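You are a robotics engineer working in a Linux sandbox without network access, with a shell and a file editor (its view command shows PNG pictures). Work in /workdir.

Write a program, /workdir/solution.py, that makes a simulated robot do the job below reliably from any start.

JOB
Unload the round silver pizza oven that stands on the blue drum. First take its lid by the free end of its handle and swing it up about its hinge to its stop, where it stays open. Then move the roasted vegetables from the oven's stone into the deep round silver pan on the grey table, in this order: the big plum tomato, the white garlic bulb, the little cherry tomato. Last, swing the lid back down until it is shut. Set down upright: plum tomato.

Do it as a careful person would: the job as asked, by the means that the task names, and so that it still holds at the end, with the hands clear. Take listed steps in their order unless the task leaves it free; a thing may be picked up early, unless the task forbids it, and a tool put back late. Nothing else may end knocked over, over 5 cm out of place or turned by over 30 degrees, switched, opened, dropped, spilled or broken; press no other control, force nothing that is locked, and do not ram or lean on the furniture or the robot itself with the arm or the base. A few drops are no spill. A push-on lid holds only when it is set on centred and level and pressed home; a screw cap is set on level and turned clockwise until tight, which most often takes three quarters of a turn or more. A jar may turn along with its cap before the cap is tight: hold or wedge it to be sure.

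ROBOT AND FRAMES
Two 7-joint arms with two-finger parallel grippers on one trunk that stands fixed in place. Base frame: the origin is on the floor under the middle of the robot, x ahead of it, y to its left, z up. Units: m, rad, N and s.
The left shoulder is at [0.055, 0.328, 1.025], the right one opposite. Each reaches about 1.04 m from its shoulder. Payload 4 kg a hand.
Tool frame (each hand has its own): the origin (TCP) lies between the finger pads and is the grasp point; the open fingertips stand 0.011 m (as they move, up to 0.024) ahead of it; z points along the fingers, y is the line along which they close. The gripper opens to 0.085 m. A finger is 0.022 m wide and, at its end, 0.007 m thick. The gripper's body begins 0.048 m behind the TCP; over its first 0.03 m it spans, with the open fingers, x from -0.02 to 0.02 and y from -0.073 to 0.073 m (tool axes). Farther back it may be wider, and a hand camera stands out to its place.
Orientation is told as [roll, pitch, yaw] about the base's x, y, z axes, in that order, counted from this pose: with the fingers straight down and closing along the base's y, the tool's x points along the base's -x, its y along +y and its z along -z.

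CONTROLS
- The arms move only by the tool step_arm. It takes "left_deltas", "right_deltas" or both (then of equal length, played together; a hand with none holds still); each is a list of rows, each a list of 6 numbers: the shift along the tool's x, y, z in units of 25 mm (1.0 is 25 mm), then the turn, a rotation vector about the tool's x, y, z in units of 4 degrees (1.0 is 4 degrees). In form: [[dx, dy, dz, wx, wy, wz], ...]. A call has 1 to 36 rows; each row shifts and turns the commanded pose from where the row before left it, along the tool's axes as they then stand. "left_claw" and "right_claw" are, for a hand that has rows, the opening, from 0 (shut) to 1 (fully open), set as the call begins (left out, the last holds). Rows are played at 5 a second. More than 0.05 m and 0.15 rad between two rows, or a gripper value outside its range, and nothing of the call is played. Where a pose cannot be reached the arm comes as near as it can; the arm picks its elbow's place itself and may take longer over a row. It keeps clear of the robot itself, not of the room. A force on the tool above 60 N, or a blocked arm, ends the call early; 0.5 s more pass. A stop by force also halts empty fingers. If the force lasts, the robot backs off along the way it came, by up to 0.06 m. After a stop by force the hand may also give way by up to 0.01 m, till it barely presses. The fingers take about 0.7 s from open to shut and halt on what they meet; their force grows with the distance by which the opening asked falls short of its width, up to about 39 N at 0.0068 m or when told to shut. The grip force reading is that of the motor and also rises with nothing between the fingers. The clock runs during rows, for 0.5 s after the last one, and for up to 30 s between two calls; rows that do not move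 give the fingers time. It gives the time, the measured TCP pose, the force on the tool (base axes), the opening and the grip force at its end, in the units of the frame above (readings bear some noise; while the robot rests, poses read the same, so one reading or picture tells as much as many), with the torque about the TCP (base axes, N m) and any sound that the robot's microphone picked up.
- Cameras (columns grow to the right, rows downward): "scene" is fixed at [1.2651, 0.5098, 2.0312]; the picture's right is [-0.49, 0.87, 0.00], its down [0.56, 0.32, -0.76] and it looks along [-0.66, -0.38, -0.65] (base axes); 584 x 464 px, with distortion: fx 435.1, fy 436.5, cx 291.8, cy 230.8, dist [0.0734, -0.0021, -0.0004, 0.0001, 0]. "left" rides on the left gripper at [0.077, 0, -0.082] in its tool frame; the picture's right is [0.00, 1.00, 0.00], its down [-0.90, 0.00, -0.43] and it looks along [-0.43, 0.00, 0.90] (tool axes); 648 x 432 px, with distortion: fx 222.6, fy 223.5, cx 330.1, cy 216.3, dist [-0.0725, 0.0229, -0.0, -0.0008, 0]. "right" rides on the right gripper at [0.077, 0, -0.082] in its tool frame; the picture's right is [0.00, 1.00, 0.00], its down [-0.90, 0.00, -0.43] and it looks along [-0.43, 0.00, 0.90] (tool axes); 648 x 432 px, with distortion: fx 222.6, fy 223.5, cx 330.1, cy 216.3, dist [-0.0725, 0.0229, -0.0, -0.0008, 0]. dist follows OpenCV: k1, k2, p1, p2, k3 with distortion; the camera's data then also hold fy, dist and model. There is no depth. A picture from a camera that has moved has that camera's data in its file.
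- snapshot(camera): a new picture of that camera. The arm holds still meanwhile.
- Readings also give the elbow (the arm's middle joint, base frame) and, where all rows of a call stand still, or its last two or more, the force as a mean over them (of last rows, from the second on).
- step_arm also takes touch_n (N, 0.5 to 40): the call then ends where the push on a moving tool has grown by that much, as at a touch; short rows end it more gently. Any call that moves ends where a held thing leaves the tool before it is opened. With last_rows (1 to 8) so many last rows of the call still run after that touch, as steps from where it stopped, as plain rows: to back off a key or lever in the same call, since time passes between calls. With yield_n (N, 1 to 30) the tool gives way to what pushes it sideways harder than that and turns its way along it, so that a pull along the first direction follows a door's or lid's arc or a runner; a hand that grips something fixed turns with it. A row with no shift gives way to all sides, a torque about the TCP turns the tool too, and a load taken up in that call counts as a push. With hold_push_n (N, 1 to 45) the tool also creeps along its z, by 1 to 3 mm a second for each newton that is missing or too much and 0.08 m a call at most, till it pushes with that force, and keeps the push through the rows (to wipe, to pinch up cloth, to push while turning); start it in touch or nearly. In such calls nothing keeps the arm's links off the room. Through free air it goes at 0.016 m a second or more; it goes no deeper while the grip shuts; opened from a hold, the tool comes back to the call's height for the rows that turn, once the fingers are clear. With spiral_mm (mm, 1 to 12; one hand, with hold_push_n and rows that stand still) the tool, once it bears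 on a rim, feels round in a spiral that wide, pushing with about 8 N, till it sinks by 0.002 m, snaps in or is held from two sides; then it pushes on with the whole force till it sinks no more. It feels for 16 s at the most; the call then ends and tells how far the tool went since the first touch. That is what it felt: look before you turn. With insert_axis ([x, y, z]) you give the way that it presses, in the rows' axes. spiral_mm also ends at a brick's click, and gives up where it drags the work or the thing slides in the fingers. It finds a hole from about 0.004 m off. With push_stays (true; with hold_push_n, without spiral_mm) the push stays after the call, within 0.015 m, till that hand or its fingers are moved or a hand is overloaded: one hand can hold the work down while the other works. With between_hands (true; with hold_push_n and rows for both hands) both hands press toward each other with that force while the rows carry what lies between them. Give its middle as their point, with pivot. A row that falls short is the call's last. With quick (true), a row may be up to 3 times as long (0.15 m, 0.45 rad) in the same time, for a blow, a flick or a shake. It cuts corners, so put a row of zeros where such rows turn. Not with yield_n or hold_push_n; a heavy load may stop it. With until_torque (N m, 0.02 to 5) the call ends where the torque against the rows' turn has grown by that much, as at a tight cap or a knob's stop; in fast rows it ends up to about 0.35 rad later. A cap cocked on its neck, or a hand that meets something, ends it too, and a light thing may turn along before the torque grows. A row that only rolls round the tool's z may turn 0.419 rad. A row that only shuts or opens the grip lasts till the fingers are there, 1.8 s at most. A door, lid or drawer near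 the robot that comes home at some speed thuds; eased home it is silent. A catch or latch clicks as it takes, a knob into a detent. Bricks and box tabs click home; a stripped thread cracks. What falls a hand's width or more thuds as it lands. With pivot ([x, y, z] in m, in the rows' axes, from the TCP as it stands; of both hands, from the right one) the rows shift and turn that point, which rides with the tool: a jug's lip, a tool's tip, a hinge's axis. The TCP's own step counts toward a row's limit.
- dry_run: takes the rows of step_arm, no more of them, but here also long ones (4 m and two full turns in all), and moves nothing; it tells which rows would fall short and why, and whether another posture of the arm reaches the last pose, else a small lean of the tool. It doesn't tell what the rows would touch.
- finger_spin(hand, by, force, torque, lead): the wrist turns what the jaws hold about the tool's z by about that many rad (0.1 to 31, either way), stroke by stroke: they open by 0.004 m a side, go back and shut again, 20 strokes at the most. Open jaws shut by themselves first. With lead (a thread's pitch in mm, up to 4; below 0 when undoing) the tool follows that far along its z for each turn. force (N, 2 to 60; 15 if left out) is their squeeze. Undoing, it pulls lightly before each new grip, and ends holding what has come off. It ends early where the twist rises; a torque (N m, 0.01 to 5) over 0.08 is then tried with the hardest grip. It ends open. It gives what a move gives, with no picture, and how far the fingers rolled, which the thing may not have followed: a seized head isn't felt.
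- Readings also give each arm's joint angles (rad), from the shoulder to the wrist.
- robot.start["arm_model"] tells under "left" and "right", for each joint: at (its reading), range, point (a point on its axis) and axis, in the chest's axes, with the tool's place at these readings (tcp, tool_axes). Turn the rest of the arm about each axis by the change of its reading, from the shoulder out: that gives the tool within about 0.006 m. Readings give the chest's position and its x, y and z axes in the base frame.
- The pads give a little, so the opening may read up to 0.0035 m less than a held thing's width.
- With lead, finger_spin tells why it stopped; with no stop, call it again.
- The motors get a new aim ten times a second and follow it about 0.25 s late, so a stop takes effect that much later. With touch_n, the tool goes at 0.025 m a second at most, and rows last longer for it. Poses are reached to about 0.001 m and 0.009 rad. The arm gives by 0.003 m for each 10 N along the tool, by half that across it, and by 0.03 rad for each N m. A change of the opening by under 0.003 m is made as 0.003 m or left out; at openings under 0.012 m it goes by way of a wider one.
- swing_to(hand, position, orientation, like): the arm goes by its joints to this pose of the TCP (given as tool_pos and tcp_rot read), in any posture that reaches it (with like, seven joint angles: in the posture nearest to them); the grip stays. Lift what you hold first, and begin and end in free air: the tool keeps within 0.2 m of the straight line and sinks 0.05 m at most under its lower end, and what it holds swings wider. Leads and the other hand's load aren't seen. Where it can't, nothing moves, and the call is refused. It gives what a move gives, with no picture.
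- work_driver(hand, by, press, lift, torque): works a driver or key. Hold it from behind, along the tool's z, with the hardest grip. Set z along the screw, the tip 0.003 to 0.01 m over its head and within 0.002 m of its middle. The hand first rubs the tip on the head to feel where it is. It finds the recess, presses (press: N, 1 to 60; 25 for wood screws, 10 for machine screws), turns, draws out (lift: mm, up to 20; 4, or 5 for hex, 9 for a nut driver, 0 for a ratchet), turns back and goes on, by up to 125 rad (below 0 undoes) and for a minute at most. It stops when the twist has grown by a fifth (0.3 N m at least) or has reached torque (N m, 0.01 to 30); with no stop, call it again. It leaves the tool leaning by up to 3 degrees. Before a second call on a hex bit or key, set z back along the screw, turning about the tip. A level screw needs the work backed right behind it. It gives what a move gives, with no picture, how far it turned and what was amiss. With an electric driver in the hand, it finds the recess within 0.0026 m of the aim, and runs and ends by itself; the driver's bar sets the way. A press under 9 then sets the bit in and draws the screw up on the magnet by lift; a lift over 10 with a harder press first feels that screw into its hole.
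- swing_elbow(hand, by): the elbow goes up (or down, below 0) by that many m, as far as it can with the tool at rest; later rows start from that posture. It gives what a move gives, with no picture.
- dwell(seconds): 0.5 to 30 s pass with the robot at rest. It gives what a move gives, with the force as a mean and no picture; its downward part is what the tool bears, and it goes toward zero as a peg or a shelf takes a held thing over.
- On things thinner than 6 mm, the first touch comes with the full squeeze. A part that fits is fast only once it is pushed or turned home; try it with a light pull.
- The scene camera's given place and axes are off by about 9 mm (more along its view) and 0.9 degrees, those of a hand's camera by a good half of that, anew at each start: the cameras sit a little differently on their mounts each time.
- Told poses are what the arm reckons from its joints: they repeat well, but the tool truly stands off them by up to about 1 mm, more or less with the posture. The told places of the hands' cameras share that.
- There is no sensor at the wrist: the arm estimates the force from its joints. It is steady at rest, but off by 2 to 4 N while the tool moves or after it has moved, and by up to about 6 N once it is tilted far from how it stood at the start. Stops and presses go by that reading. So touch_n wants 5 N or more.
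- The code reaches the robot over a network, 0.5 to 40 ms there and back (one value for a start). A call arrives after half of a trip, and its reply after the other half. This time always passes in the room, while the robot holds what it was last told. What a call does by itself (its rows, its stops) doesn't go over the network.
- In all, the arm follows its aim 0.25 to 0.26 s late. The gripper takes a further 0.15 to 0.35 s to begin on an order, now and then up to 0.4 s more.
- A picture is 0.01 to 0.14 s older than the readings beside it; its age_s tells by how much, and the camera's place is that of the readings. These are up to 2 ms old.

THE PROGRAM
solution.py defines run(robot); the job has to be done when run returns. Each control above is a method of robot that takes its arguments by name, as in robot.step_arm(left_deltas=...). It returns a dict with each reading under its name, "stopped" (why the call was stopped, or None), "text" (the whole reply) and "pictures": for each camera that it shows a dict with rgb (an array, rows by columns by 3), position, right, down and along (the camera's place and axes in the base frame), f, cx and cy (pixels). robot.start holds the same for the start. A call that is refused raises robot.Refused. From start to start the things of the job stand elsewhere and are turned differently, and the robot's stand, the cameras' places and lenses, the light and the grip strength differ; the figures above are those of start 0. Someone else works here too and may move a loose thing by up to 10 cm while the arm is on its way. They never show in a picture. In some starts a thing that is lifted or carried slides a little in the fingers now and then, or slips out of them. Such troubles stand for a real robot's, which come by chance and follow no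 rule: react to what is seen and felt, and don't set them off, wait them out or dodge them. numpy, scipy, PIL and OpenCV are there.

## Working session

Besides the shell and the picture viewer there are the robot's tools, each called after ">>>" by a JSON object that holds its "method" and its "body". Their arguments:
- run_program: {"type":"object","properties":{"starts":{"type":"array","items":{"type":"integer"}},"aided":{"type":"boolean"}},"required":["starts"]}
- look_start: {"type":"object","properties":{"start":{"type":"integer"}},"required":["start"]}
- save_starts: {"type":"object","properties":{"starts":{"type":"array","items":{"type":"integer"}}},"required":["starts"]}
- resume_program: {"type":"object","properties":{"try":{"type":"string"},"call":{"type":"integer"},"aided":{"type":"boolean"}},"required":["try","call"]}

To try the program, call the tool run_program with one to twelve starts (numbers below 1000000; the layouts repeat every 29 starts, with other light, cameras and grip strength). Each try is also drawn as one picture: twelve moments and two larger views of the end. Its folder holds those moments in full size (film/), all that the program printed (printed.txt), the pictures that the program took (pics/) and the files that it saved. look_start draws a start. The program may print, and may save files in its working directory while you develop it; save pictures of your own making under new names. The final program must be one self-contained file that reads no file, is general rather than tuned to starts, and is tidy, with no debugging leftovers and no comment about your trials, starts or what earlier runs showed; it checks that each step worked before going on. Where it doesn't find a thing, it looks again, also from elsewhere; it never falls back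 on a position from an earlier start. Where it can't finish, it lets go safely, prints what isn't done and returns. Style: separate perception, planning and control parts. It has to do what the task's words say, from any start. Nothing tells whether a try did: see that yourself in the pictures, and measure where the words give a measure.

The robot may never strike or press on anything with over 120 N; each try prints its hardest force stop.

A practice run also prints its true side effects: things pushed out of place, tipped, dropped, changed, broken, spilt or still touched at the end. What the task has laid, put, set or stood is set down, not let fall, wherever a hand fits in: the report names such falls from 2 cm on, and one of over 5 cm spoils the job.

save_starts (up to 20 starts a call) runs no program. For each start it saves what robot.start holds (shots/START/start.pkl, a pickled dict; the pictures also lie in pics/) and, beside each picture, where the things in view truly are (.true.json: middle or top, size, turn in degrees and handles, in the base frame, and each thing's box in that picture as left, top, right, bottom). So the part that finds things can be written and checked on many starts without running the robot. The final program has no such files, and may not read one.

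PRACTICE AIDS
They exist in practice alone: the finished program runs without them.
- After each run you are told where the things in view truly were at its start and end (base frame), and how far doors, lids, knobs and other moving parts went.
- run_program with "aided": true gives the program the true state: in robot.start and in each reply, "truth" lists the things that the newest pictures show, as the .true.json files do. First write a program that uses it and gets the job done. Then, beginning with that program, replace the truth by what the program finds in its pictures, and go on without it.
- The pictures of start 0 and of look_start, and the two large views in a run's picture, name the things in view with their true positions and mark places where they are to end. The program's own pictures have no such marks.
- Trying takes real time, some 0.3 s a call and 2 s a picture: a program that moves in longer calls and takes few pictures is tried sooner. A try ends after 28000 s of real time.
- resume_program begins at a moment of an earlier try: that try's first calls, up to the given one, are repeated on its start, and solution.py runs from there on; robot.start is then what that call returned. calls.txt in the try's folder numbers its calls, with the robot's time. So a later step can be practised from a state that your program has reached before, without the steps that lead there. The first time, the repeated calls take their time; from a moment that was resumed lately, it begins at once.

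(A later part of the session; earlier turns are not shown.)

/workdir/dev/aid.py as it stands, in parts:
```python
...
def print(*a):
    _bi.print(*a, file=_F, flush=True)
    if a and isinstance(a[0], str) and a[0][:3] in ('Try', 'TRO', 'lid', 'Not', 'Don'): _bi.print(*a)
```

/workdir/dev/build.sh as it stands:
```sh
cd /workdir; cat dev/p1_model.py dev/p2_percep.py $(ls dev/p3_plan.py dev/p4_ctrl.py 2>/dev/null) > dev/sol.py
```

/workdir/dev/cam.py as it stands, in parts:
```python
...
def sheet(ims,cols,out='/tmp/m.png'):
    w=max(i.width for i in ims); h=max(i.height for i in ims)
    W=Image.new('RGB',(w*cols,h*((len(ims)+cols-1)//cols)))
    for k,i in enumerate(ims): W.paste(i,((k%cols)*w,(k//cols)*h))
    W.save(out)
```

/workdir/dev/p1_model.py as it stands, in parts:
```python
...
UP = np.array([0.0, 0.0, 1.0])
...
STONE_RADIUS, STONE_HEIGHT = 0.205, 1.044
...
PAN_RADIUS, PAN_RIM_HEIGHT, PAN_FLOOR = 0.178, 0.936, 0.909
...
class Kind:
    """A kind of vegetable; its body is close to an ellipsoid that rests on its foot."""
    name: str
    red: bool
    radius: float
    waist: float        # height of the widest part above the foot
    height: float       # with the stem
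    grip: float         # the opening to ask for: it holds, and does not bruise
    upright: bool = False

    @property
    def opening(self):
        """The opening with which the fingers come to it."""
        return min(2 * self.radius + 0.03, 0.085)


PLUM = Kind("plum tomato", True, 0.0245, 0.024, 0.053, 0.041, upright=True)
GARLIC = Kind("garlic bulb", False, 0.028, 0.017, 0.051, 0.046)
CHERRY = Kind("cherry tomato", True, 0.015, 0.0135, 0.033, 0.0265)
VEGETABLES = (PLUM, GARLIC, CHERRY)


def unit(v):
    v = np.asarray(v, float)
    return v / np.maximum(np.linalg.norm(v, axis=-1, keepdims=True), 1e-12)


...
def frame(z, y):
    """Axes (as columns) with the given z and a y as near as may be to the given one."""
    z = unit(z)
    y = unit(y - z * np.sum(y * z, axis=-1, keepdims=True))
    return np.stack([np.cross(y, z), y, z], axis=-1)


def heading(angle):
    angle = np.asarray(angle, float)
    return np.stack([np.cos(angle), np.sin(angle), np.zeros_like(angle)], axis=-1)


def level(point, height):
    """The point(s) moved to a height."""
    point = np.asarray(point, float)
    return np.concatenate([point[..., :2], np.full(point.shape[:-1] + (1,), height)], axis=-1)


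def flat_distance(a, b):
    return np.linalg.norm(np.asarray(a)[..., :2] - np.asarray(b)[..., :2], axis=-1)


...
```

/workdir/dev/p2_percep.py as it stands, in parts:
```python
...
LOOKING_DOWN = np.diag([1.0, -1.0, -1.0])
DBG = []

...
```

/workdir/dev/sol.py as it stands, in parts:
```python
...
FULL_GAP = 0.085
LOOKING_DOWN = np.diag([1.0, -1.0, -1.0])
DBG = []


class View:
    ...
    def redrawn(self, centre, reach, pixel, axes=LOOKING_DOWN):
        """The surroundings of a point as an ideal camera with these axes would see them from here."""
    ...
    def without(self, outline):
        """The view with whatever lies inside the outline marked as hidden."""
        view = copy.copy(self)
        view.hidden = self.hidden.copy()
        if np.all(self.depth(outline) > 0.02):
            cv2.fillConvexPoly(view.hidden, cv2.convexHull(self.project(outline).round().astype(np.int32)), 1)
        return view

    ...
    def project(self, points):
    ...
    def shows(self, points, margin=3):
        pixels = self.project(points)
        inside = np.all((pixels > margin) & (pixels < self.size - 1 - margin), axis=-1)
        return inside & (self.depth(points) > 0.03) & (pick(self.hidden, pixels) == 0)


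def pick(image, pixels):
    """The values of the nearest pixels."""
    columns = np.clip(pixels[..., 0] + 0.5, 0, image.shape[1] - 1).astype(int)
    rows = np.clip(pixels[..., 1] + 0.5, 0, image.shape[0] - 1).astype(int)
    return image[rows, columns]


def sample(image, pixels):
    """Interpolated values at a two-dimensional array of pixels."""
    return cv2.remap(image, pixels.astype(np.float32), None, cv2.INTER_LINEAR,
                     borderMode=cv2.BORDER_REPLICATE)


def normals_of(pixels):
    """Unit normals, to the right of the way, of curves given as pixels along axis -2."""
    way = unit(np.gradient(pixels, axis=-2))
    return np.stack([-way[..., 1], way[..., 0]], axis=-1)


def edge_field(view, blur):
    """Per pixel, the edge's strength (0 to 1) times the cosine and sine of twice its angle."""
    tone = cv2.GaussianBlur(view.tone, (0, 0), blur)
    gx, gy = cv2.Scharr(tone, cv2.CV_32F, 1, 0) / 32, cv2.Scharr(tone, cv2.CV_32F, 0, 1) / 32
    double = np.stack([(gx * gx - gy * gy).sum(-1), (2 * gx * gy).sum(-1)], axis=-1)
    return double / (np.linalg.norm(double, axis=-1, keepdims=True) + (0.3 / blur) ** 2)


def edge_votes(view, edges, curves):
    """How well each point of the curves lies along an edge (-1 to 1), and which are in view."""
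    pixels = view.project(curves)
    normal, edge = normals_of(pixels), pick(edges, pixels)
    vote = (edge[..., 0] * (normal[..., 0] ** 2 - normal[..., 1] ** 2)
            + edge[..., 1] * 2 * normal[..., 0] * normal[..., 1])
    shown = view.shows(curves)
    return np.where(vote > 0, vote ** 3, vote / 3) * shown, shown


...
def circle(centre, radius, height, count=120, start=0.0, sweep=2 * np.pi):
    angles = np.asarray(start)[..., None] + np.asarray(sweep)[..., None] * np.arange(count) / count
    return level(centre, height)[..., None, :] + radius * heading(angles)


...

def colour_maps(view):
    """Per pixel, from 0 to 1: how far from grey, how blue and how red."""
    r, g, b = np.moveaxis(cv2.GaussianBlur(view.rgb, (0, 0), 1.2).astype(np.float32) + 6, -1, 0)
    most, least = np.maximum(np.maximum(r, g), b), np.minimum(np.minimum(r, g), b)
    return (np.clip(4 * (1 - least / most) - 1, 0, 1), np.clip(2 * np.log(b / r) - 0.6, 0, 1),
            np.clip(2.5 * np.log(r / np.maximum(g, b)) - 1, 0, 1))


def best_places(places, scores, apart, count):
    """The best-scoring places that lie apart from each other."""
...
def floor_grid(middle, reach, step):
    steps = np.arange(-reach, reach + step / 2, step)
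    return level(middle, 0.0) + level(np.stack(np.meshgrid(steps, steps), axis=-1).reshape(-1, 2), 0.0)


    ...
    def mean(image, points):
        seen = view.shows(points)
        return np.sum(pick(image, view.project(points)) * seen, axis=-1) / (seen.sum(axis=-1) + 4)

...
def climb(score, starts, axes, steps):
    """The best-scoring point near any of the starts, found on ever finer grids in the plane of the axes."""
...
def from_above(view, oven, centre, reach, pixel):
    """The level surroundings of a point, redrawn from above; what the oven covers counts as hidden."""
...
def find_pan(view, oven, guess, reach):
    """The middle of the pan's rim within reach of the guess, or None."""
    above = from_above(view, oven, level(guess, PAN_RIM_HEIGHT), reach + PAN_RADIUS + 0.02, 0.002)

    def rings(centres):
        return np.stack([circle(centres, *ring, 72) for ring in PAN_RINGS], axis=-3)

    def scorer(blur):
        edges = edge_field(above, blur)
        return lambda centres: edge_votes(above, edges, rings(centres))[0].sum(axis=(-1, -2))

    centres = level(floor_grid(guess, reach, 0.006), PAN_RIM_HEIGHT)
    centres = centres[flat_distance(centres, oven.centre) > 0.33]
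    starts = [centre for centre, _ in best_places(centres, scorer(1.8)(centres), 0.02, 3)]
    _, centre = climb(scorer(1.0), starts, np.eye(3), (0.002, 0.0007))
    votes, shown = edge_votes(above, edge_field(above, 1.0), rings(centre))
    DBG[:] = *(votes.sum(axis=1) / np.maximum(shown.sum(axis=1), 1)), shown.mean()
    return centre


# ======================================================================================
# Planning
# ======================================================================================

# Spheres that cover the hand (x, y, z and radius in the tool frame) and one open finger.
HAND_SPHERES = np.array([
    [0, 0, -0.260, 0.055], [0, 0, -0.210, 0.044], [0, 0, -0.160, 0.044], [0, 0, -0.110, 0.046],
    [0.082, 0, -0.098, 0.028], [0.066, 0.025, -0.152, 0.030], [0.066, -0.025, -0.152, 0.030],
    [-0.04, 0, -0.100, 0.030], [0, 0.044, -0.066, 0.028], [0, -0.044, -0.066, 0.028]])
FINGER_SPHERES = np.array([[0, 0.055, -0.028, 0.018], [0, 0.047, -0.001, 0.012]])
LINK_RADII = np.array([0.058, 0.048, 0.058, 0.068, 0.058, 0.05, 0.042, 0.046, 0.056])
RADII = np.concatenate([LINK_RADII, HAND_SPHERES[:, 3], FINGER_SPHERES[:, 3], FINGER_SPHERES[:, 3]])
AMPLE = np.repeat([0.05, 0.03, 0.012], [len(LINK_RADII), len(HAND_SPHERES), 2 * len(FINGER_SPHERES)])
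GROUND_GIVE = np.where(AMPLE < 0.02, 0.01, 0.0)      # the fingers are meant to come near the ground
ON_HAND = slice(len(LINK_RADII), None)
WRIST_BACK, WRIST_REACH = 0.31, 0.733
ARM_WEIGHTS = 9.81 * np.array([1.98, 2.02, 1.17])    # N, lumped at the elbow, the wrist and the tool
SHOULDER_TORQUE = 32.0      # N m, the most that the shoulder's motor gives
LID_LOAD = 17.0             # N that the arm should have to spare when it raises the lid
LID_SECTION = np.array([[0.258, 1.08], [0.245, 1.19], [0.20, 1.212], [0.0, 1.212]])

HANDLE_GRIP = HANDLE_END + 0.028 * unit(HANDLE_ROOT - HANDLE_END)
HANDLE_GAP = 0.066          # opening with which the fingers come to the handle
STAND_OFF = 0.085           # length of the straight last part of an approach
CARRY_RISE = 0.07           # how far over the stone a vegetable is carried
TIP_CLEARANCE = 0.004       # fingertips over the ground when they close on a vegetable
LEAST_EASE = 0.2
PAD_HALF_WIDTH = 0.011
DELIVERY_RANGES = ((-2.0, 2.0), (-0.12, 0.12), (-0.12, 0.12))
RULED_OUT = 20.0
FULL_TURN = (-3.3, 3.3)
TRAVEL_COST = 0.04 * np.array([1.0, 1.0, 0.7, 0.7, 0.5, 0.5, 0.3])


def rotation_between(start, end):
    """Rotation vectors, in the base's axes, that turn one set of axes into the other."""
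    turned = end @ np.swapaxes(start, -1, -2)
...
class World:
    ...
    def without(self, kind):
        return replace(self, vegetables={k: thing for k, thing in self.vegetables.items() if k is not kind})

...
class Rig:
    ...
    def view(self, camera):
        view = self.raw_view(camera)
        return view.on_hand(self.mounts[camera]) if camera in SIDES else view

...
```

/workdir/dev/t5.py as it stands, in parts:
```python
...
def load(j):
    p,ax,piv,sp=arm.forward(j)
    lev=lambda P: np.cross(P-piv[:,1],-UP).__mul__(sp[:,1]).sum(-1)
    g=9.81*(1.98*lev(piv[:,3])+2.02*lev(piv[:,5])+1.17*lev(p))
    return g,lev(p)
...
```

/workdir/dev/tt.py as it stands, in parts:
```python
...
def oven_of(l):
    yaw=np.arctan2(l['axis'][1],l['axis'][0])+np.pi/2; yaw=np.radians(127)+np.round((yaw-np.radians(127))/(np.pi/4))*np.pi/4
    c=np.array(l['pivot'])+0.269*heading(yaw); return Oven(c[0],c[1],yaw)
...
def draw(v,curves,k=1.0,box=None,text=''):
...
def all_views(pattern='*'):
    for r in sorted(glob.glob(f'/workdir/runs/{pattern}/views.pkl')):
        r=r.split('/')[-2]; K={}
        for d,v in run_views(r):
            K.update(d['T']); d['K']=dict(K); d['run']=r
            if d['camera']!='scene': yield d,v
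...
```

```bash
cd /workdir/dev; python3 - <<'E'
s=open('p2_percep.py').read()
s=s.replace('''    DBG[:] = *(votes.sum(axis=1) / np.maximum(shown.sum(axis=1), 1)), shown.mean()
    return centre
''','''    DBG[:] = *(votes.sum(axis=1) / np.maximum(shown.sum(axis=1), 1)), shown.mean()
    return centre if shown.mean() > 0.33 and votes[0].sum() > 0.45 * shown[0].sum() else None


# ---- the vegetables ----

def body_outline(kind, centre, eye, scale=1.0, stem=UP, count=32):
    """Where a vegetable's body, made larger by `scale`, stands against what is behind it."""
    body = scale * frame(stem, SLANT) * [kind.radius, kind.radius, kind.half_height]
    sight = (eye - centre) @ np.linalg.inv(body).T
    inverse = 1 / np.maximum(np.linalg.norm(sight, axis=-1, keepdims=True), 1.01)
    ring = circle(np.zeros(3), 1.0, 0.0, count) @ np.swapaxes(frame(sight, SLANT), -1, -2)
    return centre[..., None, :] + (np.sqrt(1 - inverse ** 2)[..., None] * ring
                                   + (inverse ** 2 * sight)[..., None, :]) @ body.T


def shown_mean(view, values, points, least):
    """The mean of the values at the points in view; too few of them count against it."""
    shown = view.shows(points)
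    return np.sum(values * shown, axis=-1) / np.maximum(shown.sum(axis=-1), least * shown.shape[-1])


def tomato_scorer(view, kind, least):
    """Scores centres by a red body that ends at the outline; `least` is the share that must be in view."""
    red = colour_maps(view, 0.7)[2]

    def score(centres):
        core, inner, outer = (body_outline(kind, centres, view.position, scale) for scale in (0.6, 0.88, 1.12))
        values = [sample(red, view.project(ring)) for ring in (core, inner, outer)]
        return shown_mean(view, 0.25 * values[0] + 0.75 * values[1] - values[2], outer, least)
    return score


def garlic_scorer(view, kind, least, stem=UP):
    """Scores centres by a pale body with an outline and with ribs that run to the stem."""
    sharp, soft = edge_field(view, 0.9, spread=1.5), edge_field(view, 1.0)
    coloured = colour_maps(view)[0]
    around = heading(np.linspace(0.0, 2 * np.pi, 20, endpoint=False))[:, None]
    ribs = (around * GARLIC_SECTION[:, :1] + UP * GARLIC_SECTION[:, 1:]) @ frame(stem, SLANT).T

    def score(centres):
        curves = centres[:, None, None] + ribs
        facing = np.clip(3 * np.sum(unit(view.position - curves) * unit(ribs), axis=-1) - 0.6, 0, 1)
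        pixels = view.project(curves)
        values = facing * (edge_agreement(sharp, pixels) - pick(coloured, pixels) ** 2)
        shown = view.shows(curves)
        ribbed = np.sum(values * shown, axis=(1, 2)) / np.maximum(np.sum(facing * shown, axis=(1, 2)),
                                                                  least * np.sum(facing, axis=(1, 2)) + 1)
        outline = body_outline(kind, centres, view.position, 1.0, stem)
        DBG[:] = ribbed, shown_mean(view, edge_votes(view, soft, outline)[0], outline, least)
        return 0.6 * ribbed + 0.6 * shown_mean(view, edge_votes(view, soft, outline)[0], outline, least)
    return score


def find_on_ground(above, kind, ground, radius):
    """The score and the centre of the likeliest vegetable of a kind on a round, level ground."""
    score = (tomato_scorer if kind.red else garlic_scorer)(above, kind, 0.8)
    centres = level(floor_grid(ground, radius, kind.radius / 4), ground[2] + kind.waist)
    centres = centres[(flat_distance(centres, ground) < radius - kind.radius / 2) & above.shows(centres)]
    if not len(centres):
        return -np.inf, None
    starts = [centre for centre, _ in best_places(centres, score(centres), kind.radius, 3)]
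    return climb(score, starts, np.eye(3), (kind.radius / 14, 0.0005))
''')
s=s.replace('''def edge_field(view, blur):
    """Per pixel, the edge's strength (0 to 1) times the cosine and sine of twice its angle."""
    tone = cv2.GaussianBlur(view.tone, (0, 0), blur)
    gx, gy = cv2.Scharr(tone, cv2.CV_32F, 1, 0) / 32, cv2.Scharr(tone, cv2.CV_32F, 0, 1) / 32
    double = np.stack([(gx * gx - gy * gy).sum(-1), (2 * gx * gy).sum(-1)], axis=-1)
    return double / (np.linalg.norm(double, axis=-1, keepdims=True) + (0.3 / blur) ** 2)


def edge_votes(view, edges, curves):
    """How well each point of the curves lies along an edge (-1 to 1), and which are in view."""
    pixels = view.project(curves)
    normal, edge = normals_of(pixels), pick(edges, pixels)
    vote = (edge[..., 0] * (normal[..., 0] ** 2 - normal[..., 1] ** 2)
            + edge[..., 1] * 2 * normal[..., 0] * normal[..., 1])
    shown = view.shows(curves)
    return np.where(vote > 0, vote ** 3, vote / 3) * shown, shown
''','''def edge_field(view, blur, spread=0.01, faint=0.3):
    """Per pixel, the edge's strength (0 to 1) times the cosine and sine of twice its angle."""
    tone = cv2.GaussianBlur(view.tone, (0, 0), blur)
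    gx, gy = cv2.Scharr(tone, cv2.CV_32F, 1, 0) / 32, cv2.Scharr(tone, cv2.CV_32F, 0, 1) / 32
    double = cv2.GaussianBlur(np.stack([(gx * gx - gy * gy).sum(-1), (2 * gx * gy).sum(-1)], axis=-1), (0, 0), spread)
    return double / (np.linalg.norm(double, axis=-1, keepdims=True) + (faint / blur) ** 2)


def edge_agreement(edges, pixels):
    """How well each point of curves in the picture runs along an edge, from -1 to 1."""
    normal, edge = normals_of(pixels), pick(edges, pixels)
    return (edge[..., 0] * (normal[..., 0] ** 2 - normal[..., 1] ** 2)
            + edge[..., 1] * 2 * normal[..., 0] * normal[..., 1])


def edge_votes(view, edges, curves):
    """Each point's vote that the curves lie on clear edges, and which points are in view."""
    vote, shown = edge_agreement(edges, view.project(curves)), view.shows(curves)
    return np.where(vote > 0, vote ** 3, vote / 3) * shown, shown
''')
s=s.replace('def colour_maps(view):','def colour_maps(view, blur=1.2):').replace('cv2.GaussianBlur(view.rgb, (0, 0), 1.2)','cv2.GaussianBlur(view.rgb, (0, 0), blur)')
s=s.replace('LOOKING_DOWN = np.diag([1.0, -1.0, -1.0])\n','LOOKING_DOWN = np.diag([1.0, -1.0, -1.0])\nSLANT = np.array([0.8, 0.53, -0.28])     # a direction that no axis of interest runs along\n')
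s=s.replace('edge_field(view, 0.9, spread=1.5)','edge_field(view, 0.9, spread=1.5, faint=0.15)')
open('p2_percep.py','w').write(s)
s=open('p1_model.py').read()
s=s.replace('''    waist: float        # height of the widest part above the foot
    height: float       # with the stem
''','''    half_height: float
    waist: float        # height of the widest part above the foot
''').replace('True, 0.0245, 0.024, 0.053,','True, 0.0238, 0.024, 0.024,').replace('False, 0.028, 0.017, 0.051,','False, 0.0275, 0.021, 0.017,').replace('True, 0.015, 0.0135, 0.033,','True, 0.015, 0.0135, 0.0135,')
s=s.replace('VEGETABLES = (PLUM, GARLIC, CHERRY)\n','VEGETABLES = (PLUM, GARLIC, CHERRY)\nGARLIC_SECTION = np.array([[0.026, 0.006], [0.022, 0.013], [0.017, 0.018], [0.011, 0.022]])    # from its middle\n')
open('p1_model.py','w').write(s)
E
grep -n "\.height" p*.py; sh build.sh
cat > t8.py <<'E'
from tt import *
import sol
R=[]; t0=time.time(); ims=[]
for d,v in all_views(sys.argv[1] if len(sys.argv)>1 else '01*'):
    K=d['K']
    if not all(k in K for k in('pizza oven lid','deep pizza pan')) or K['pizza oven lid']['now']<50: continue
    if d['stack'][3] not in ('look_at','pick_up','inspect','set_down'): continue
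    o=oven_of(K['pizza oven lid']); C={}
    for k in VEGETABLES:
        if k.name in K:
            C[k]=np.array(K[k.name]['centre'])-[0,0,.0085*(k is GARLIC)]
            if k.name in d['T'] and min(abs(C[k][2]-k.waist-h) for h in(STONE_HEIGHT,PAN_FLOOR))>.006: v=v.without(body_outline(k,C[k],v.position,1.2))
    for g,rad in ((level(o.centre,STONE_HEIGHT),STONE_RADIUS),(level(K['deep pizza pan']['centre'],PAN_FLOOR),.164)):
        if v.position[2]<g[2]+.07: continue
        a=from_above(v,o,g+.02*UP-(.021*UP if g[2]>1 else 0)*0,rad+.04,.0012)
        for k in VEGETABLES:
            s,c=find_on_ground(a,k,g,rad)
            there=k in C and abs(C[k][2]-k.waist-g[2])<.006
            vis=a.shows(body_outline(k,C[k],v.position)).mean() if there else 0
            e=(c-C[k]) if there and c is not None else None
            parts=np.zeros(2)
            if k is GARLIC and c is not None: garlic_scorer(a,k,.8)(c[None]); parts=np.ravel(sol.DBG)
            R.append(dict(run=d['run'],n=d['n'],st=d['stack'][3],k=k.name,g='stone' if g[2]>1 else 'pan',s=s,c=c,e=e,vis=vis,dist=np.linalg.norm(v.position-C[k]) if there else 0,parts=parts))
pickle.dump(R,open('/tmp/R8.pkl','wb')); print(time.time()-t0)
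E
cat > t9.py <<'E'
from tt import *
R=pickle.load(open('/tmp/R8.pkl','rb'))
f=lambda x:print('  ',x['run'],x['n'],x['st'],x['g'],'s %.2f vis %.2f dist %.2f'%(x['s'],x['vis'],x['dist']),None if x['e'] is None else (x['e']*1000).round(1),x['parts'].round(2) if x['parts'].any() else '')
for k in VEGETABLES:
    X=[x for x in R if x['k']==k.name]; good=lambda x:x['e'] is not None and np.linalg.norm(x['e'][:2])<.008
    V=[x for x in X if x['vis']>.9]; E=[np.linalg.norm(x['e'][:2])*1000 for x in V if good(x)]
    print(k.name,len(V),len(E),np.percentile(E,[50,90,100]),'scores',np.percentile([x['s'] for x in V],[0,10,50]))
    print(' weakest visible'); [f(x) for x in sorted(V,key=lambda x:x['s'] if good(x) else -9)[:5]]
    print(' strongest bad'); [f(x) for x in sorted([x for x in X if not good(x)],key=lambda x:-x['s'])[:5]]
E
python3 t8.py; python3 t9.py
```

```text
59.30395460128784
plum tomato 56 56 [1.836 4.007 5.24 ] scores [0.648 0.779 0.94 ]
 weakest visible
   019_start32 101 pick_up pan s 0.65 vis 1.00 dist 0.45 [-3.2 -0.5  0. ] 
   015_start9 92 set_down pan s 0.67 vis 1.00 dist 0.22 [2.2 0.3 0. ] 
   015_start1 100 set_down pan s 0.75 vis 1.00 dist 0.44 [0.2 2.9 0. ] 
   015_start1 94 pick_up pan s 0.76 vis 1.00 dist 0.45 [0.7 2.4 0. ] 
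   015_start9 88 set_down pan s 0.77 vis 1.00 dist 0.16 [0.8 0.8 0. ] 
 strongest bad
   015_start7 69 pick_up stone s 0.34 vis 0.00 dist 0.00 None 
   015_start7 76 set_down stone s 0.32 vis 0.00 dist 0.00 None 
   019_start4 67 pick_up stone s 0.27 vis 0.00 dist 0.00 None 
   015_start26 74 pick_up stone s 0.26 vis 0.00 dist 0.00 None 
   015_start26 81 set_down stone s 0.26 vis 0.00 dist 0.00 None 
garlic bulb 39 26 [1.6   3.01  3.838] scores [0.178 0.233 0.374]
 weakest visible
   015_start0 93 set_down pan s 0.19 vis 1.00 dist 0.33 [ 25.7 189.5  -0.5] [ 0.33 -0.01]
   015_start1 66 pick_up stone s 0.23 vis 1.00 dist 0.19 [18.   9.5 -0.5] [0.37 0.02]
   015_start1 81 set_down pan s 0.26 vis 1.00 dist 0.19 [ 87.7 108.9  -0.5] [0.35 0.09]
   015_start7 84 set_down pan s 0.23 vis 1.00 dist 0.19 [-13.1 -23.2  -0.5] [0.33 0.06]
   019_start32 97 set_down pan s 0.33 vis 1.00 dist 0.20 [56.8 12.  -0.5] [0.41 0.14]
 strongest bad
   019_start32 101 pick_up pan s 0.62 vis 0.78 dist 0.54 [-6.   7.6 -0.5] [0.5  0.53]
   015_start9 86 set_down stone s 0.42 vis 0.00 dist 0.00 None [0.52 0.18]
   015_start9 59 set_down stone s 0.39 vis 0.00 dist 0.53 [108.1 323.8  -0.5] [0.52 0.13]
   015_start26 85 set_down pan s 0.39 vis 0.00 dist 0.00 None [0.57 0.08]
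   015_start7 50 pick_up pan s 0.36 vis 0.00 dist 0.00 None [0.57 0.02]
cherry tomato 35 35 [1.847 2.902 5.513] scores [0.45  0.667 0.783]
 weakest visible
   019_start4 104 look_at pan s 0.45 vis 1.00 dist 0.32 [ 0.6 -2.  -0.5] 
   019_start32 118 look_at pan s 0.58 vis 1.00 dist 0.30 [-1.7 -0.7 -0.5] 
   015_start9 110 set_down pan s 0.64 vis 1.00 dist 0.20 [ 0.6  0.5 -0.5] 
   015_start9 84 set_down stone s 0.66 vis 1.00 dist 0.25 [ 1.8 -1.1 -0.5] 
   015_start9 77 pick_up stone s 0.68 vis 1.00 dist 0.27 [ 1.8 -0.6 -0.5] 
 strongest bad
   015_start0 95 set_down pan s 0.51 vis 0.00 dist 0.00 None 
   015_start7 84 set_down pan s 0.48 vis 0.00 dist 0.00 None 
   015_start0 65 pick_up pan s 0.48 vis 0.00 dist 0.00 None 
   015_start9 65 set_down pan s 0.47 vis 0.00 dist 0.00 None 
   015_start26 89 set_down pan s 0.47 vis 0.00 dist 0.00 None 
```

```bash
cd /workdir/dev; cat > t.py <<'E'
from tt import *
from PIL import Image
ims=[]
want={('015_start0',93),('015_start1',66),('015_start1',81),('019_start32',97),('019_start32',83),('019_start32',58),('019_start4',101),('015_start9',48)}
def hsv(e):
    h=(np.arctan2(e[...,1],e[...,0])%(2*np.pi))/(2*np.pi)*179
    return cv2.cvtColor(np.stack([h,np.full_like(h,255),np.linalg.norm(e,axis=-1)*255],-1).astype(np.uint8),cv2.COLOR_HSV2RGB)
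rows=[[],[],[],[]]
for d,v in all_views('01*'):
    if (d['run'],d['n']) not in want: continue
    c=np.array(d['K']['garlic bulb']['centre'])-[0,0,.0085]; a=v.redrawn(c,.05,.0012); rgb=a.rgb; a.rgb=rgb.astype(np.uint8)
    around = heading(np.linspace(0.0, 2 * np.pi, 20, endpoint=False))[:, None]; ribs = c+(around * GARLIC_SECTION[:, :1] + UP * GARLIC_SECTION[:, 1:])
    rows[0].append(draw(a,[(body_outline(GARLIC,c,a.position),'lime'),(ribs,'red')],2.85))
    for r,e in zip(rows[1:],(edge_field(a,.9,1.5,.15),edge_field(a,2.5,.01,.3))): r.append(Image.fromarray(hsv(e)).resize((236,236),Image.NEAREST))
    g=np.log(rgb.mean(2)+8); hp=cv2.GaussianBlur(g,(0,0),.8)-cv2.GaussianBlur(g,(0,0),2.)
    rows[3].append(Image.fromarray(np.clip(128+hp*1500,0,255).astype(np.uint8)).resize((236,236),Image.NEAREST).convert('RGB'))
sheet(sum(rows,[]),8)
E
python3 t.py
```

```text
(no output)
```

View /tmp/m.png

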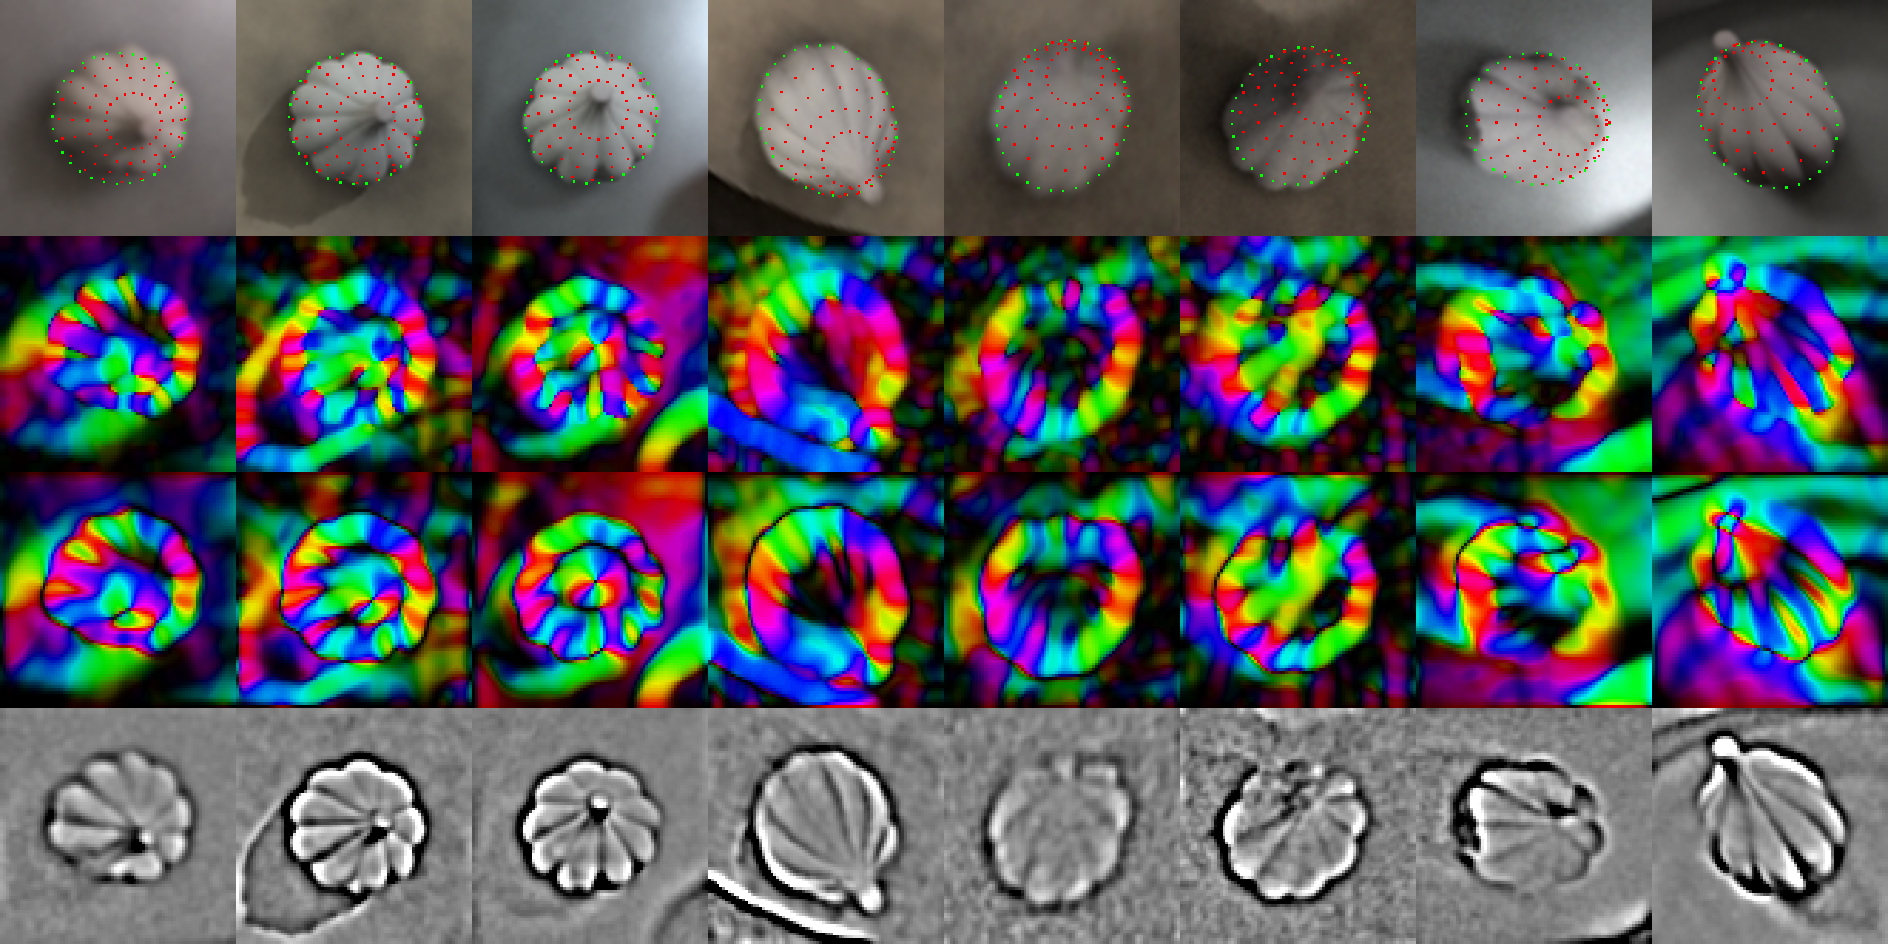

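```bash
cd /workdir/dev; python3 - <<'E'
s=open('p2_percep.py').read()
i=s.index('def garlic_scorer'); j=s.index('def find_on_ground')
s=s[:i]+'''def garlic_scorer(view, kind, ground):
    """Scores centres by a round patch that is ribbed, or tinted otherwise than the ground at these points."""
    def blurred(image, blur):
        return cv2.GaussianBlur(image, (0, 0), blur)

    light = np.log(view.rgb + 8.0)
    grey, tint = light.mean(axis=2), blurred(light[..., 0] - light[..., 2], 1.0)
    grain = blurred(np.abs(blurred(grey, 0.8) - blurred(grey, 2.0)), 1.5)
    plain = view.project(ground)
    tinted = np.clip((np.abs(tint - np.median(pick(tint, plain))) - 0.04) / 0.15, 0, 1)
    ribbed = np.clip((grain - 1.5 * np.median(pick(grain, plain))) / 0.008, 0, 1)
    red = cv2.dilate(colour_maps(view)[2], np.ones((7, 7)))
    edges = edge_field(view, 2.0, spread=1.0, faint=0.2)

    def score(centres):
        rings = [body_outline(kind, centres, view.position, scale) for scale in (0.3, 0.6, 0.85, 1.0, 1.15, 1.4)]
        *inside, outline, near, far = (view.project(ring) for ring in rings)
        values = [sum(sample(tinted, ring) for ring in inside) / 3 - sample(tinted, near),
                  sum(sample(ribbed, ring) for ring in inside) / 3 - sample(ribbed, far),
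                  edge_agreement(edges, outline), -sum(pick(red, ring) for ring in inside)]
        DBG[:] = [shown_mean(view, v, rings[4], 0.8) for v in values]
        return shown_mean(view, 0.5 * sum(values), rings[4], 0.8)
    return score


'''+s[j:]
s=s.replace('''    score = (tomato_scorer if kind.red else garlic_scorer)(above, kind, 0.8)
''','').replace('''        return -np.inf, None
    starts''','''        return -np.inf, None
    score = tomato_scorer(above, kind, 0.8) if kind.red else garlic_scorer(above, kind, centres)
    DBG2[:] = score,
    starts''').replace('DBG = []','DBG, DBG2 = [], []')
open('p2_percep.py','w').write(s)
s=open('t8.py').read()
s=s.replace('garlic_scorer(a,k,.8)(c[None])','sol.DBG2[0](c[None])').replace('for k in VEGETABLES:\n            s,c','for k in (PLUM,CHERRY,GARLIC):\n            s,c').replace('''parts=parts))''','''parts=parts))
            if s>.45 and k.red: a=a.without(body_outline(k,c,v.position,1.15))''')
open('t8.py','w').write(s)
E
sh build.sh; python3 t8.py; python3 t9.py | tail -26
```

```text
49.66597509384155
garlic bulb 39 35 [2.056 4.321 6.63 ] scores [0.494 0.687 0.85 ]
 weakest visible
   015_start0 80 set_down pan s 0.74 vis 1.00 dist 0.19 [-17.   -9.8  -0.5] [0.29 0.68 0.5  0.  ]
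   015_start1 94 pick_up pan s 0.67 vis 1.00 dist 0.47 [ 6.2 -6.  -0.5] [0.07 0.79 0.49 0.  ]
   015_start9 92 set_down pan s 0.78 vis 1.00 dist 0.19 [16.1 60.6 -0.5] [0.59 0.42 0.55 0.  ]
   019_start32 115 set_down pan s 0.69 vis 1.00 dist 0.24 [-8.   5.7 -0.5] [0.08 0.73 0.58 0.  ]
   019_start4 97 inspect pan s 0.49 vis 1.00 dist 0.21 [ 5.1 -4.3 -0.5] [0.01 0.34 0.63 0.  ]
 strongest bad
   015_start9 92 set_down pan s 0.78 vis 1.00 dist 0.19 [16.1 60.6 -0.5] [0.59 0.42 0.55 0.  ]
   015_start0 80 set_down pan s 0.74 vis 1.00 dist 0.19 [-17.   -9.8  -0.5] [0.29 0.68 0.5  0.  ]
   015_start9 51 pick_up stone s 0.73 vis 0.38 dist 0.31 [-0.4 12.4 -0.5] [0.39 0.57 0.51 0.  ]
   019_start4 57 inspect stone s 0.72 vis 0.44 dist 0.33 [-5.7 10.3 -0.5] [0.37 0.52 0.56 0.  ]
   019_start32 101 pick_up pan s 0.71 vis 0.78 dist 0.54 [-7.  11.1 -0.5] [0.13 0.54 0.73 0.  ]
cherry tomato 35 35 [1.847 2.902 5.513] scores [0.45  0.667 0.783]
 weakest visible
   019_start4 104 look_at pan s 0.45 vis 1.00 dist 0.32 [ 0.6 -2.  -0.5] 
   019_start32 118 look_at pan s 0.58 vis 1.00 dist 0.30 [-1.7 -0.7 -0.5] 
   015_start9 110 set_down pan s 0.64 vis 1.00 dist 0.20 [ 0.6  0.5 -0.5] 
   015_start9 84 set_down stone s 0.66 vis 1.00 dist 0.25 [ 1.8 -1.1 -0.5] 
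   015_start9 77 pick_up stone s 0.68 vis 1.00 dist 0.27 [ 1.8 -0.6 -0.5] 
 strongest bad
   015_start0 65 pick_up pan s 0.48 vis 0.00 dist 0.00 None 
   015_start9 96 pick_up pan s 0.44 vis 0.00 dist 0.00 None 
   019_start32 93 inspect pan s 0.44 vis 0.00 dist 0.00 None 
   015_start26 74 pick_up pan s 0.37 vis 0.00 dist 0.00 None 
   019_start4 95 inspect pan s 0.35 vis 0.00 dist 0.00 None 
```

```bash
cd /workdir/dev; cat > t.py <<'E'
from tt import *
from PIL import Image
R=pickle.load(open('/tmp/R8.pkl','rb')); X=[x for x in R if x['k']==GARLIC.name and x['c'] is not None]
bad=sorted([x for x in X if x['e'] is None or np.linalg.norm(x['e'][:2])>.006],key=lambda x:-x['s'])[:24]
V={(d['run'],d['n']):v for d,v in all_views('01*') if any((d['run'],d['n'])==(x['run'],x['n']) for x in bad)}
ims=[]
for x in bad:
    a=V[x['run'],x['n']].redrawn(x['c'],.07,.0012); a.rgb=a.rgb.astype(np.uint8)
    ims.append(draw(a,[(body_outline(GARLIC,x['c'],a.position),'lime')],2.05,text=f"{x['run'][9:]} {x['n']} {x['s']:.2f} {x['parts'].round(2)}"))
sheet(ims,8)
E
python3 t.py
```

```text
(no output)
```

View /tmp/m.png

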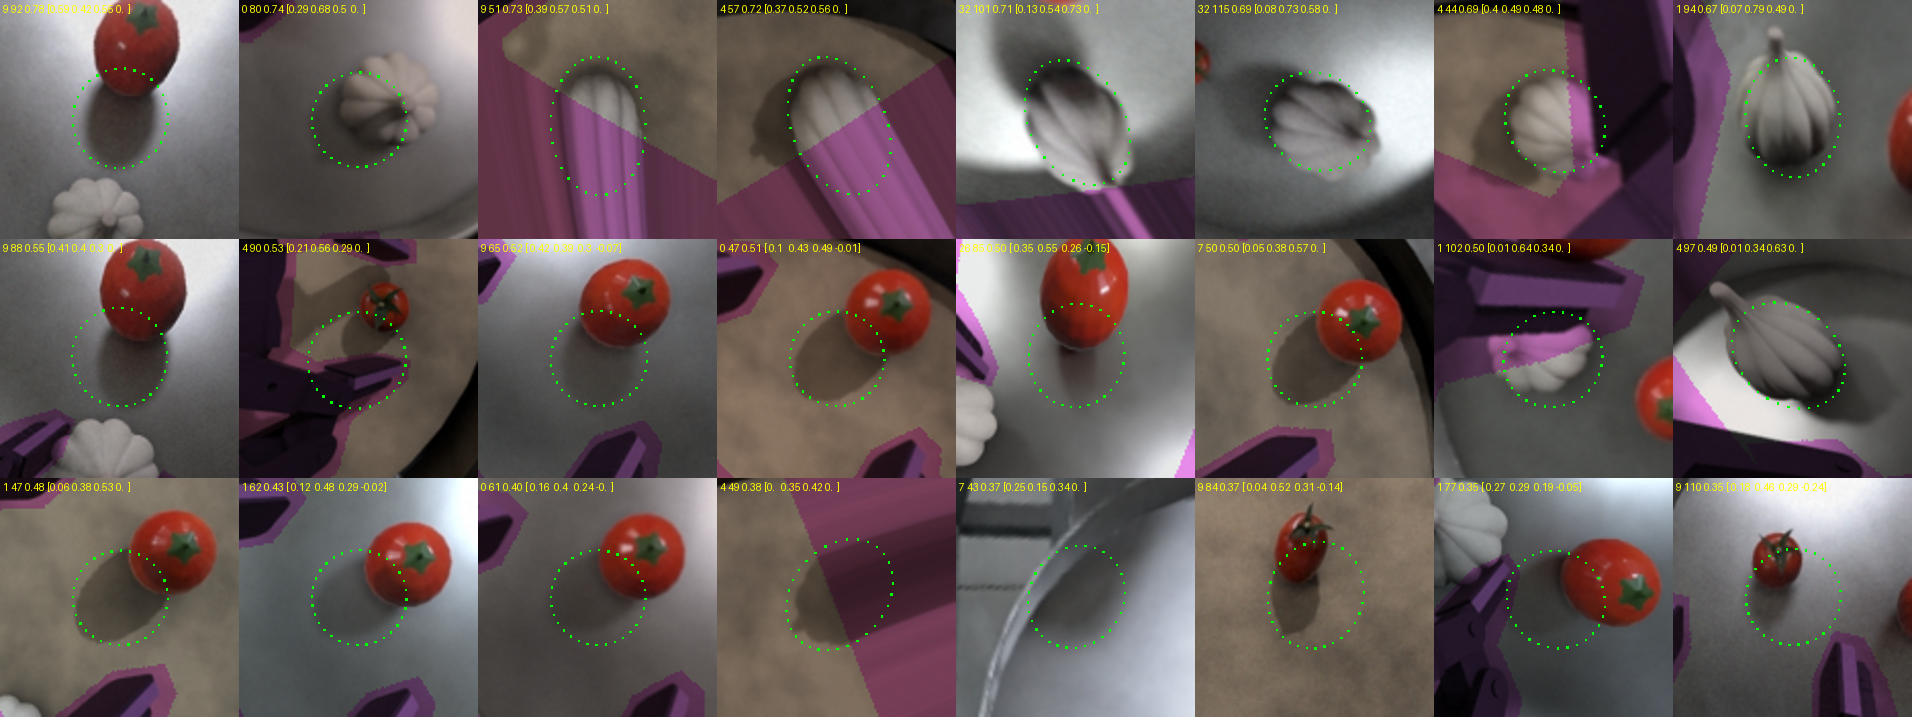

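```bash
cd /workdir/dev; python3 - <<'E'
s=open('p2_percep.py').read()
i=s.index('def garlic_scorer'); j=s.index('def find_on_ground')
s=s[:i]+'''def garlic_scorer(view, kind, ground):
    """Scores centres by a round, pale body with creases, tinted otherwise than the ground at these points."""
    light = cv2.GaussianBlur(np.log(view.rgb + 8.0), (0, 0), 0.8)
    grey, tint = light.mean(axis=2), light[..., 0] - light[..., 2]
    creases = cv2.morphologyEx(view.smooth.mean(axis=2), cv2.MORPH_BLACKHAT, np.ones((5, 5)))
    plain = view.project(ground)
    tinted = np.clip((np.abs(tint - np.median(pick(tint, plain))) - 0.05) / 0.15, 0, 1)
    creased = np.clip((creases - 2 * np.median(pick(creases, plain))) / 0.15, 0, 1)
    red = cv2.dilate(colour_maps(view)[2], np.ones((7, 7)))
    edges = edge_field(view, 2.0, spread=1.0, faint=0.2)
    ribs = (circle(np.zeros(3), 1.0, 0.0, 54)[:, None] * GARLIC_SECTION[:, :1] + UP * GARLIC_SECTION[:, 1:]).reshape(-1, 3)

    def score(centres):
        inside, near, outline = (np.concatenate([body_outline(kind, centres, view.position, scale) for scale in scales], 1)
                                 for scales in ((0.35, 0.6, 0.85), (1.15,), (1.0,)))
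        seen = view.shows(np.concatenate([inside, near], axis=1)).mean(axis=1)
        inside, near, outline = view.project(inside), view.project(near), view.project(outline)

        def contrast(image):
            return sample(image, inside).mean(axis=1) - sample(image, near).mean(axis=1)

        around = sample(view.smooth.mean(axis=2), view.project(centres[:, None] + ribs)).reshape(len(centres), 54, -1)
        around = around.mean(axis=2)
        dips = np.minimum(np.roll(around, 2, axis=1), np.roll(around, -2, axis=1)) - around
        values = [contrast(tinted), sample(creased, inside).mean(axis=1), np.clip(dips / 0.1, 0, 1).mean(axis=1),
                  edge_agreement(edges, outline).mean(axis=1), np.clip(contrast(grey), -0.15, 0.25)]
        DBG[:] = values
        return np.array([0.5, 0.7, 1.5, 0.5, 0.7]) @ values - 2 * pick(red, inside).mean(axis=1) - 2 * (1 - seen)
    return score


'''+s[j:]
s=s.replace('kind.radius, 3)]\n    return climb','kind.radius / 2, 6)]\n    return climb')
open('p2_percep.py','w').write(s)
E
sh build.sh; python3 t8.py; python3 t9.py | tail -26 | head -13; python3 t.py; python3 -c "
from tt import *
R=pickle.load(open('/tmp/R8.pkl','rb')); X=[x for x in R if x['k']==GARLIC.name and x['c'] is not None]
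for g in('stone','pan'):
  P=np.array([[x['s'],*x['parts']] for x in X if x['g']==g and x['vis']>.9 and np.linalg.norm(x['e'][:2])<.008]); N=np.array([[x['s'],*x['parts']] for x in X if x['g']==g and x['vis']<.1])
  print(g,len(P),len(N)); print(np.percentile(P,[0,10,50],axis=0)); print(np.percentile(N,[50,90,100],axis=0))
"
```

```text
68.17045164108276
garlic bulb 39 39 [2.074 4.076 6.456] scores [0.73  0.914 1.29 ]
 weakest visible
   015_start0 80 set_down pan s 0.73 vis 1.00 dist 0.19 [ 1.2 -0.  -0.5] [0.09 0.32 0.24 0.14 0.04]
   015_start1 100 set_down pan s 0.87 vis 1.00 dist 0.47 [ 2.2  1.4 -0.5] [0.04 0.31 0.2  0.45 0.15]
   015_start0 99 set_down pan s 0.87 vis 1.00 dist 0.22 [-6.2 -1.9 -0.5] [ 0.23  0.35  0.22  0.57 -0.15]
   015_start1 94 pick_up pan s 0.89 vis 1.00 dist 0.47 [ 2.7 -0.6 -0.5] [0.07 0.29 0.23 0.38 0.17]
   015_start0 95 set_down pan s 0.92 vis 1.00 dist 0.15 [-0.8  0.5 -0.5] [ 0.12  0.41  0.25  0.54 -0.11]
 strongest bad
   015_start7 43 look_at stone s 0.92 vis 0.62 dist 0.41 [ 0.9 11.6 -0.5] [0.42 0.27 0.19 0.44 0.24]
   019_start32 101 pick_up pan s 0.89 vis 0.78 dist 0.54 [-7.   8.1 -0.5] [0.11 0.39 0.19 0.68 0.01]
   019_start4 44 look_at stone s 0.65 vis 0.50 dist 0.41 [-13.   10.8  -0.5] [0.2  0.28 0.2  0.51 0.25]
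   015_start9 106 set_down pan s 0.64 vis 0.00 dist 0.19 [-39.4 211.9  -0.5] [0.   0.15 0.09 0.44 0.25]
   019_start4 59 inspect pan s 0.64 vis 0.00 dist 0.00 None [-0.01  0.03  0.08  0.65  0.25]
stone 19 41
[[1.246 0.534 0.185 0.175 0.346 0.25 ]
 [1.315 0.574 0.258 0.195 0.561 0.25 ]
 [1.546 0.707 0.321 0.3   0.717 0.25 ]]
[[ 0.486 -0.041  0.131  0.087  0.244  0.25 ]
 [ 0.555 -0.004  0.201  0.125  0.317  0.25 ]
 [ 0.637  0.035  0.228  0.156  0.348  0.25 ]]
pan 20 73
[[ 0.73   0.006  0.195  0.196  0.145 -0.15 ]
 [ 0.869  0.029  0.259  0.203  0.439 -0.071]
 [ 1.085  0.062  0.322  0.243  0.608  0.24 ]]
[[ 0.422 -0.     0.054  0.061  0.301  0.248]
 [ 0.541  0.001  0.15   0.101  0.461  0.25 ]
 [ 0.645  0.036  0.313  0.141  0.673  0.25 ]]
```

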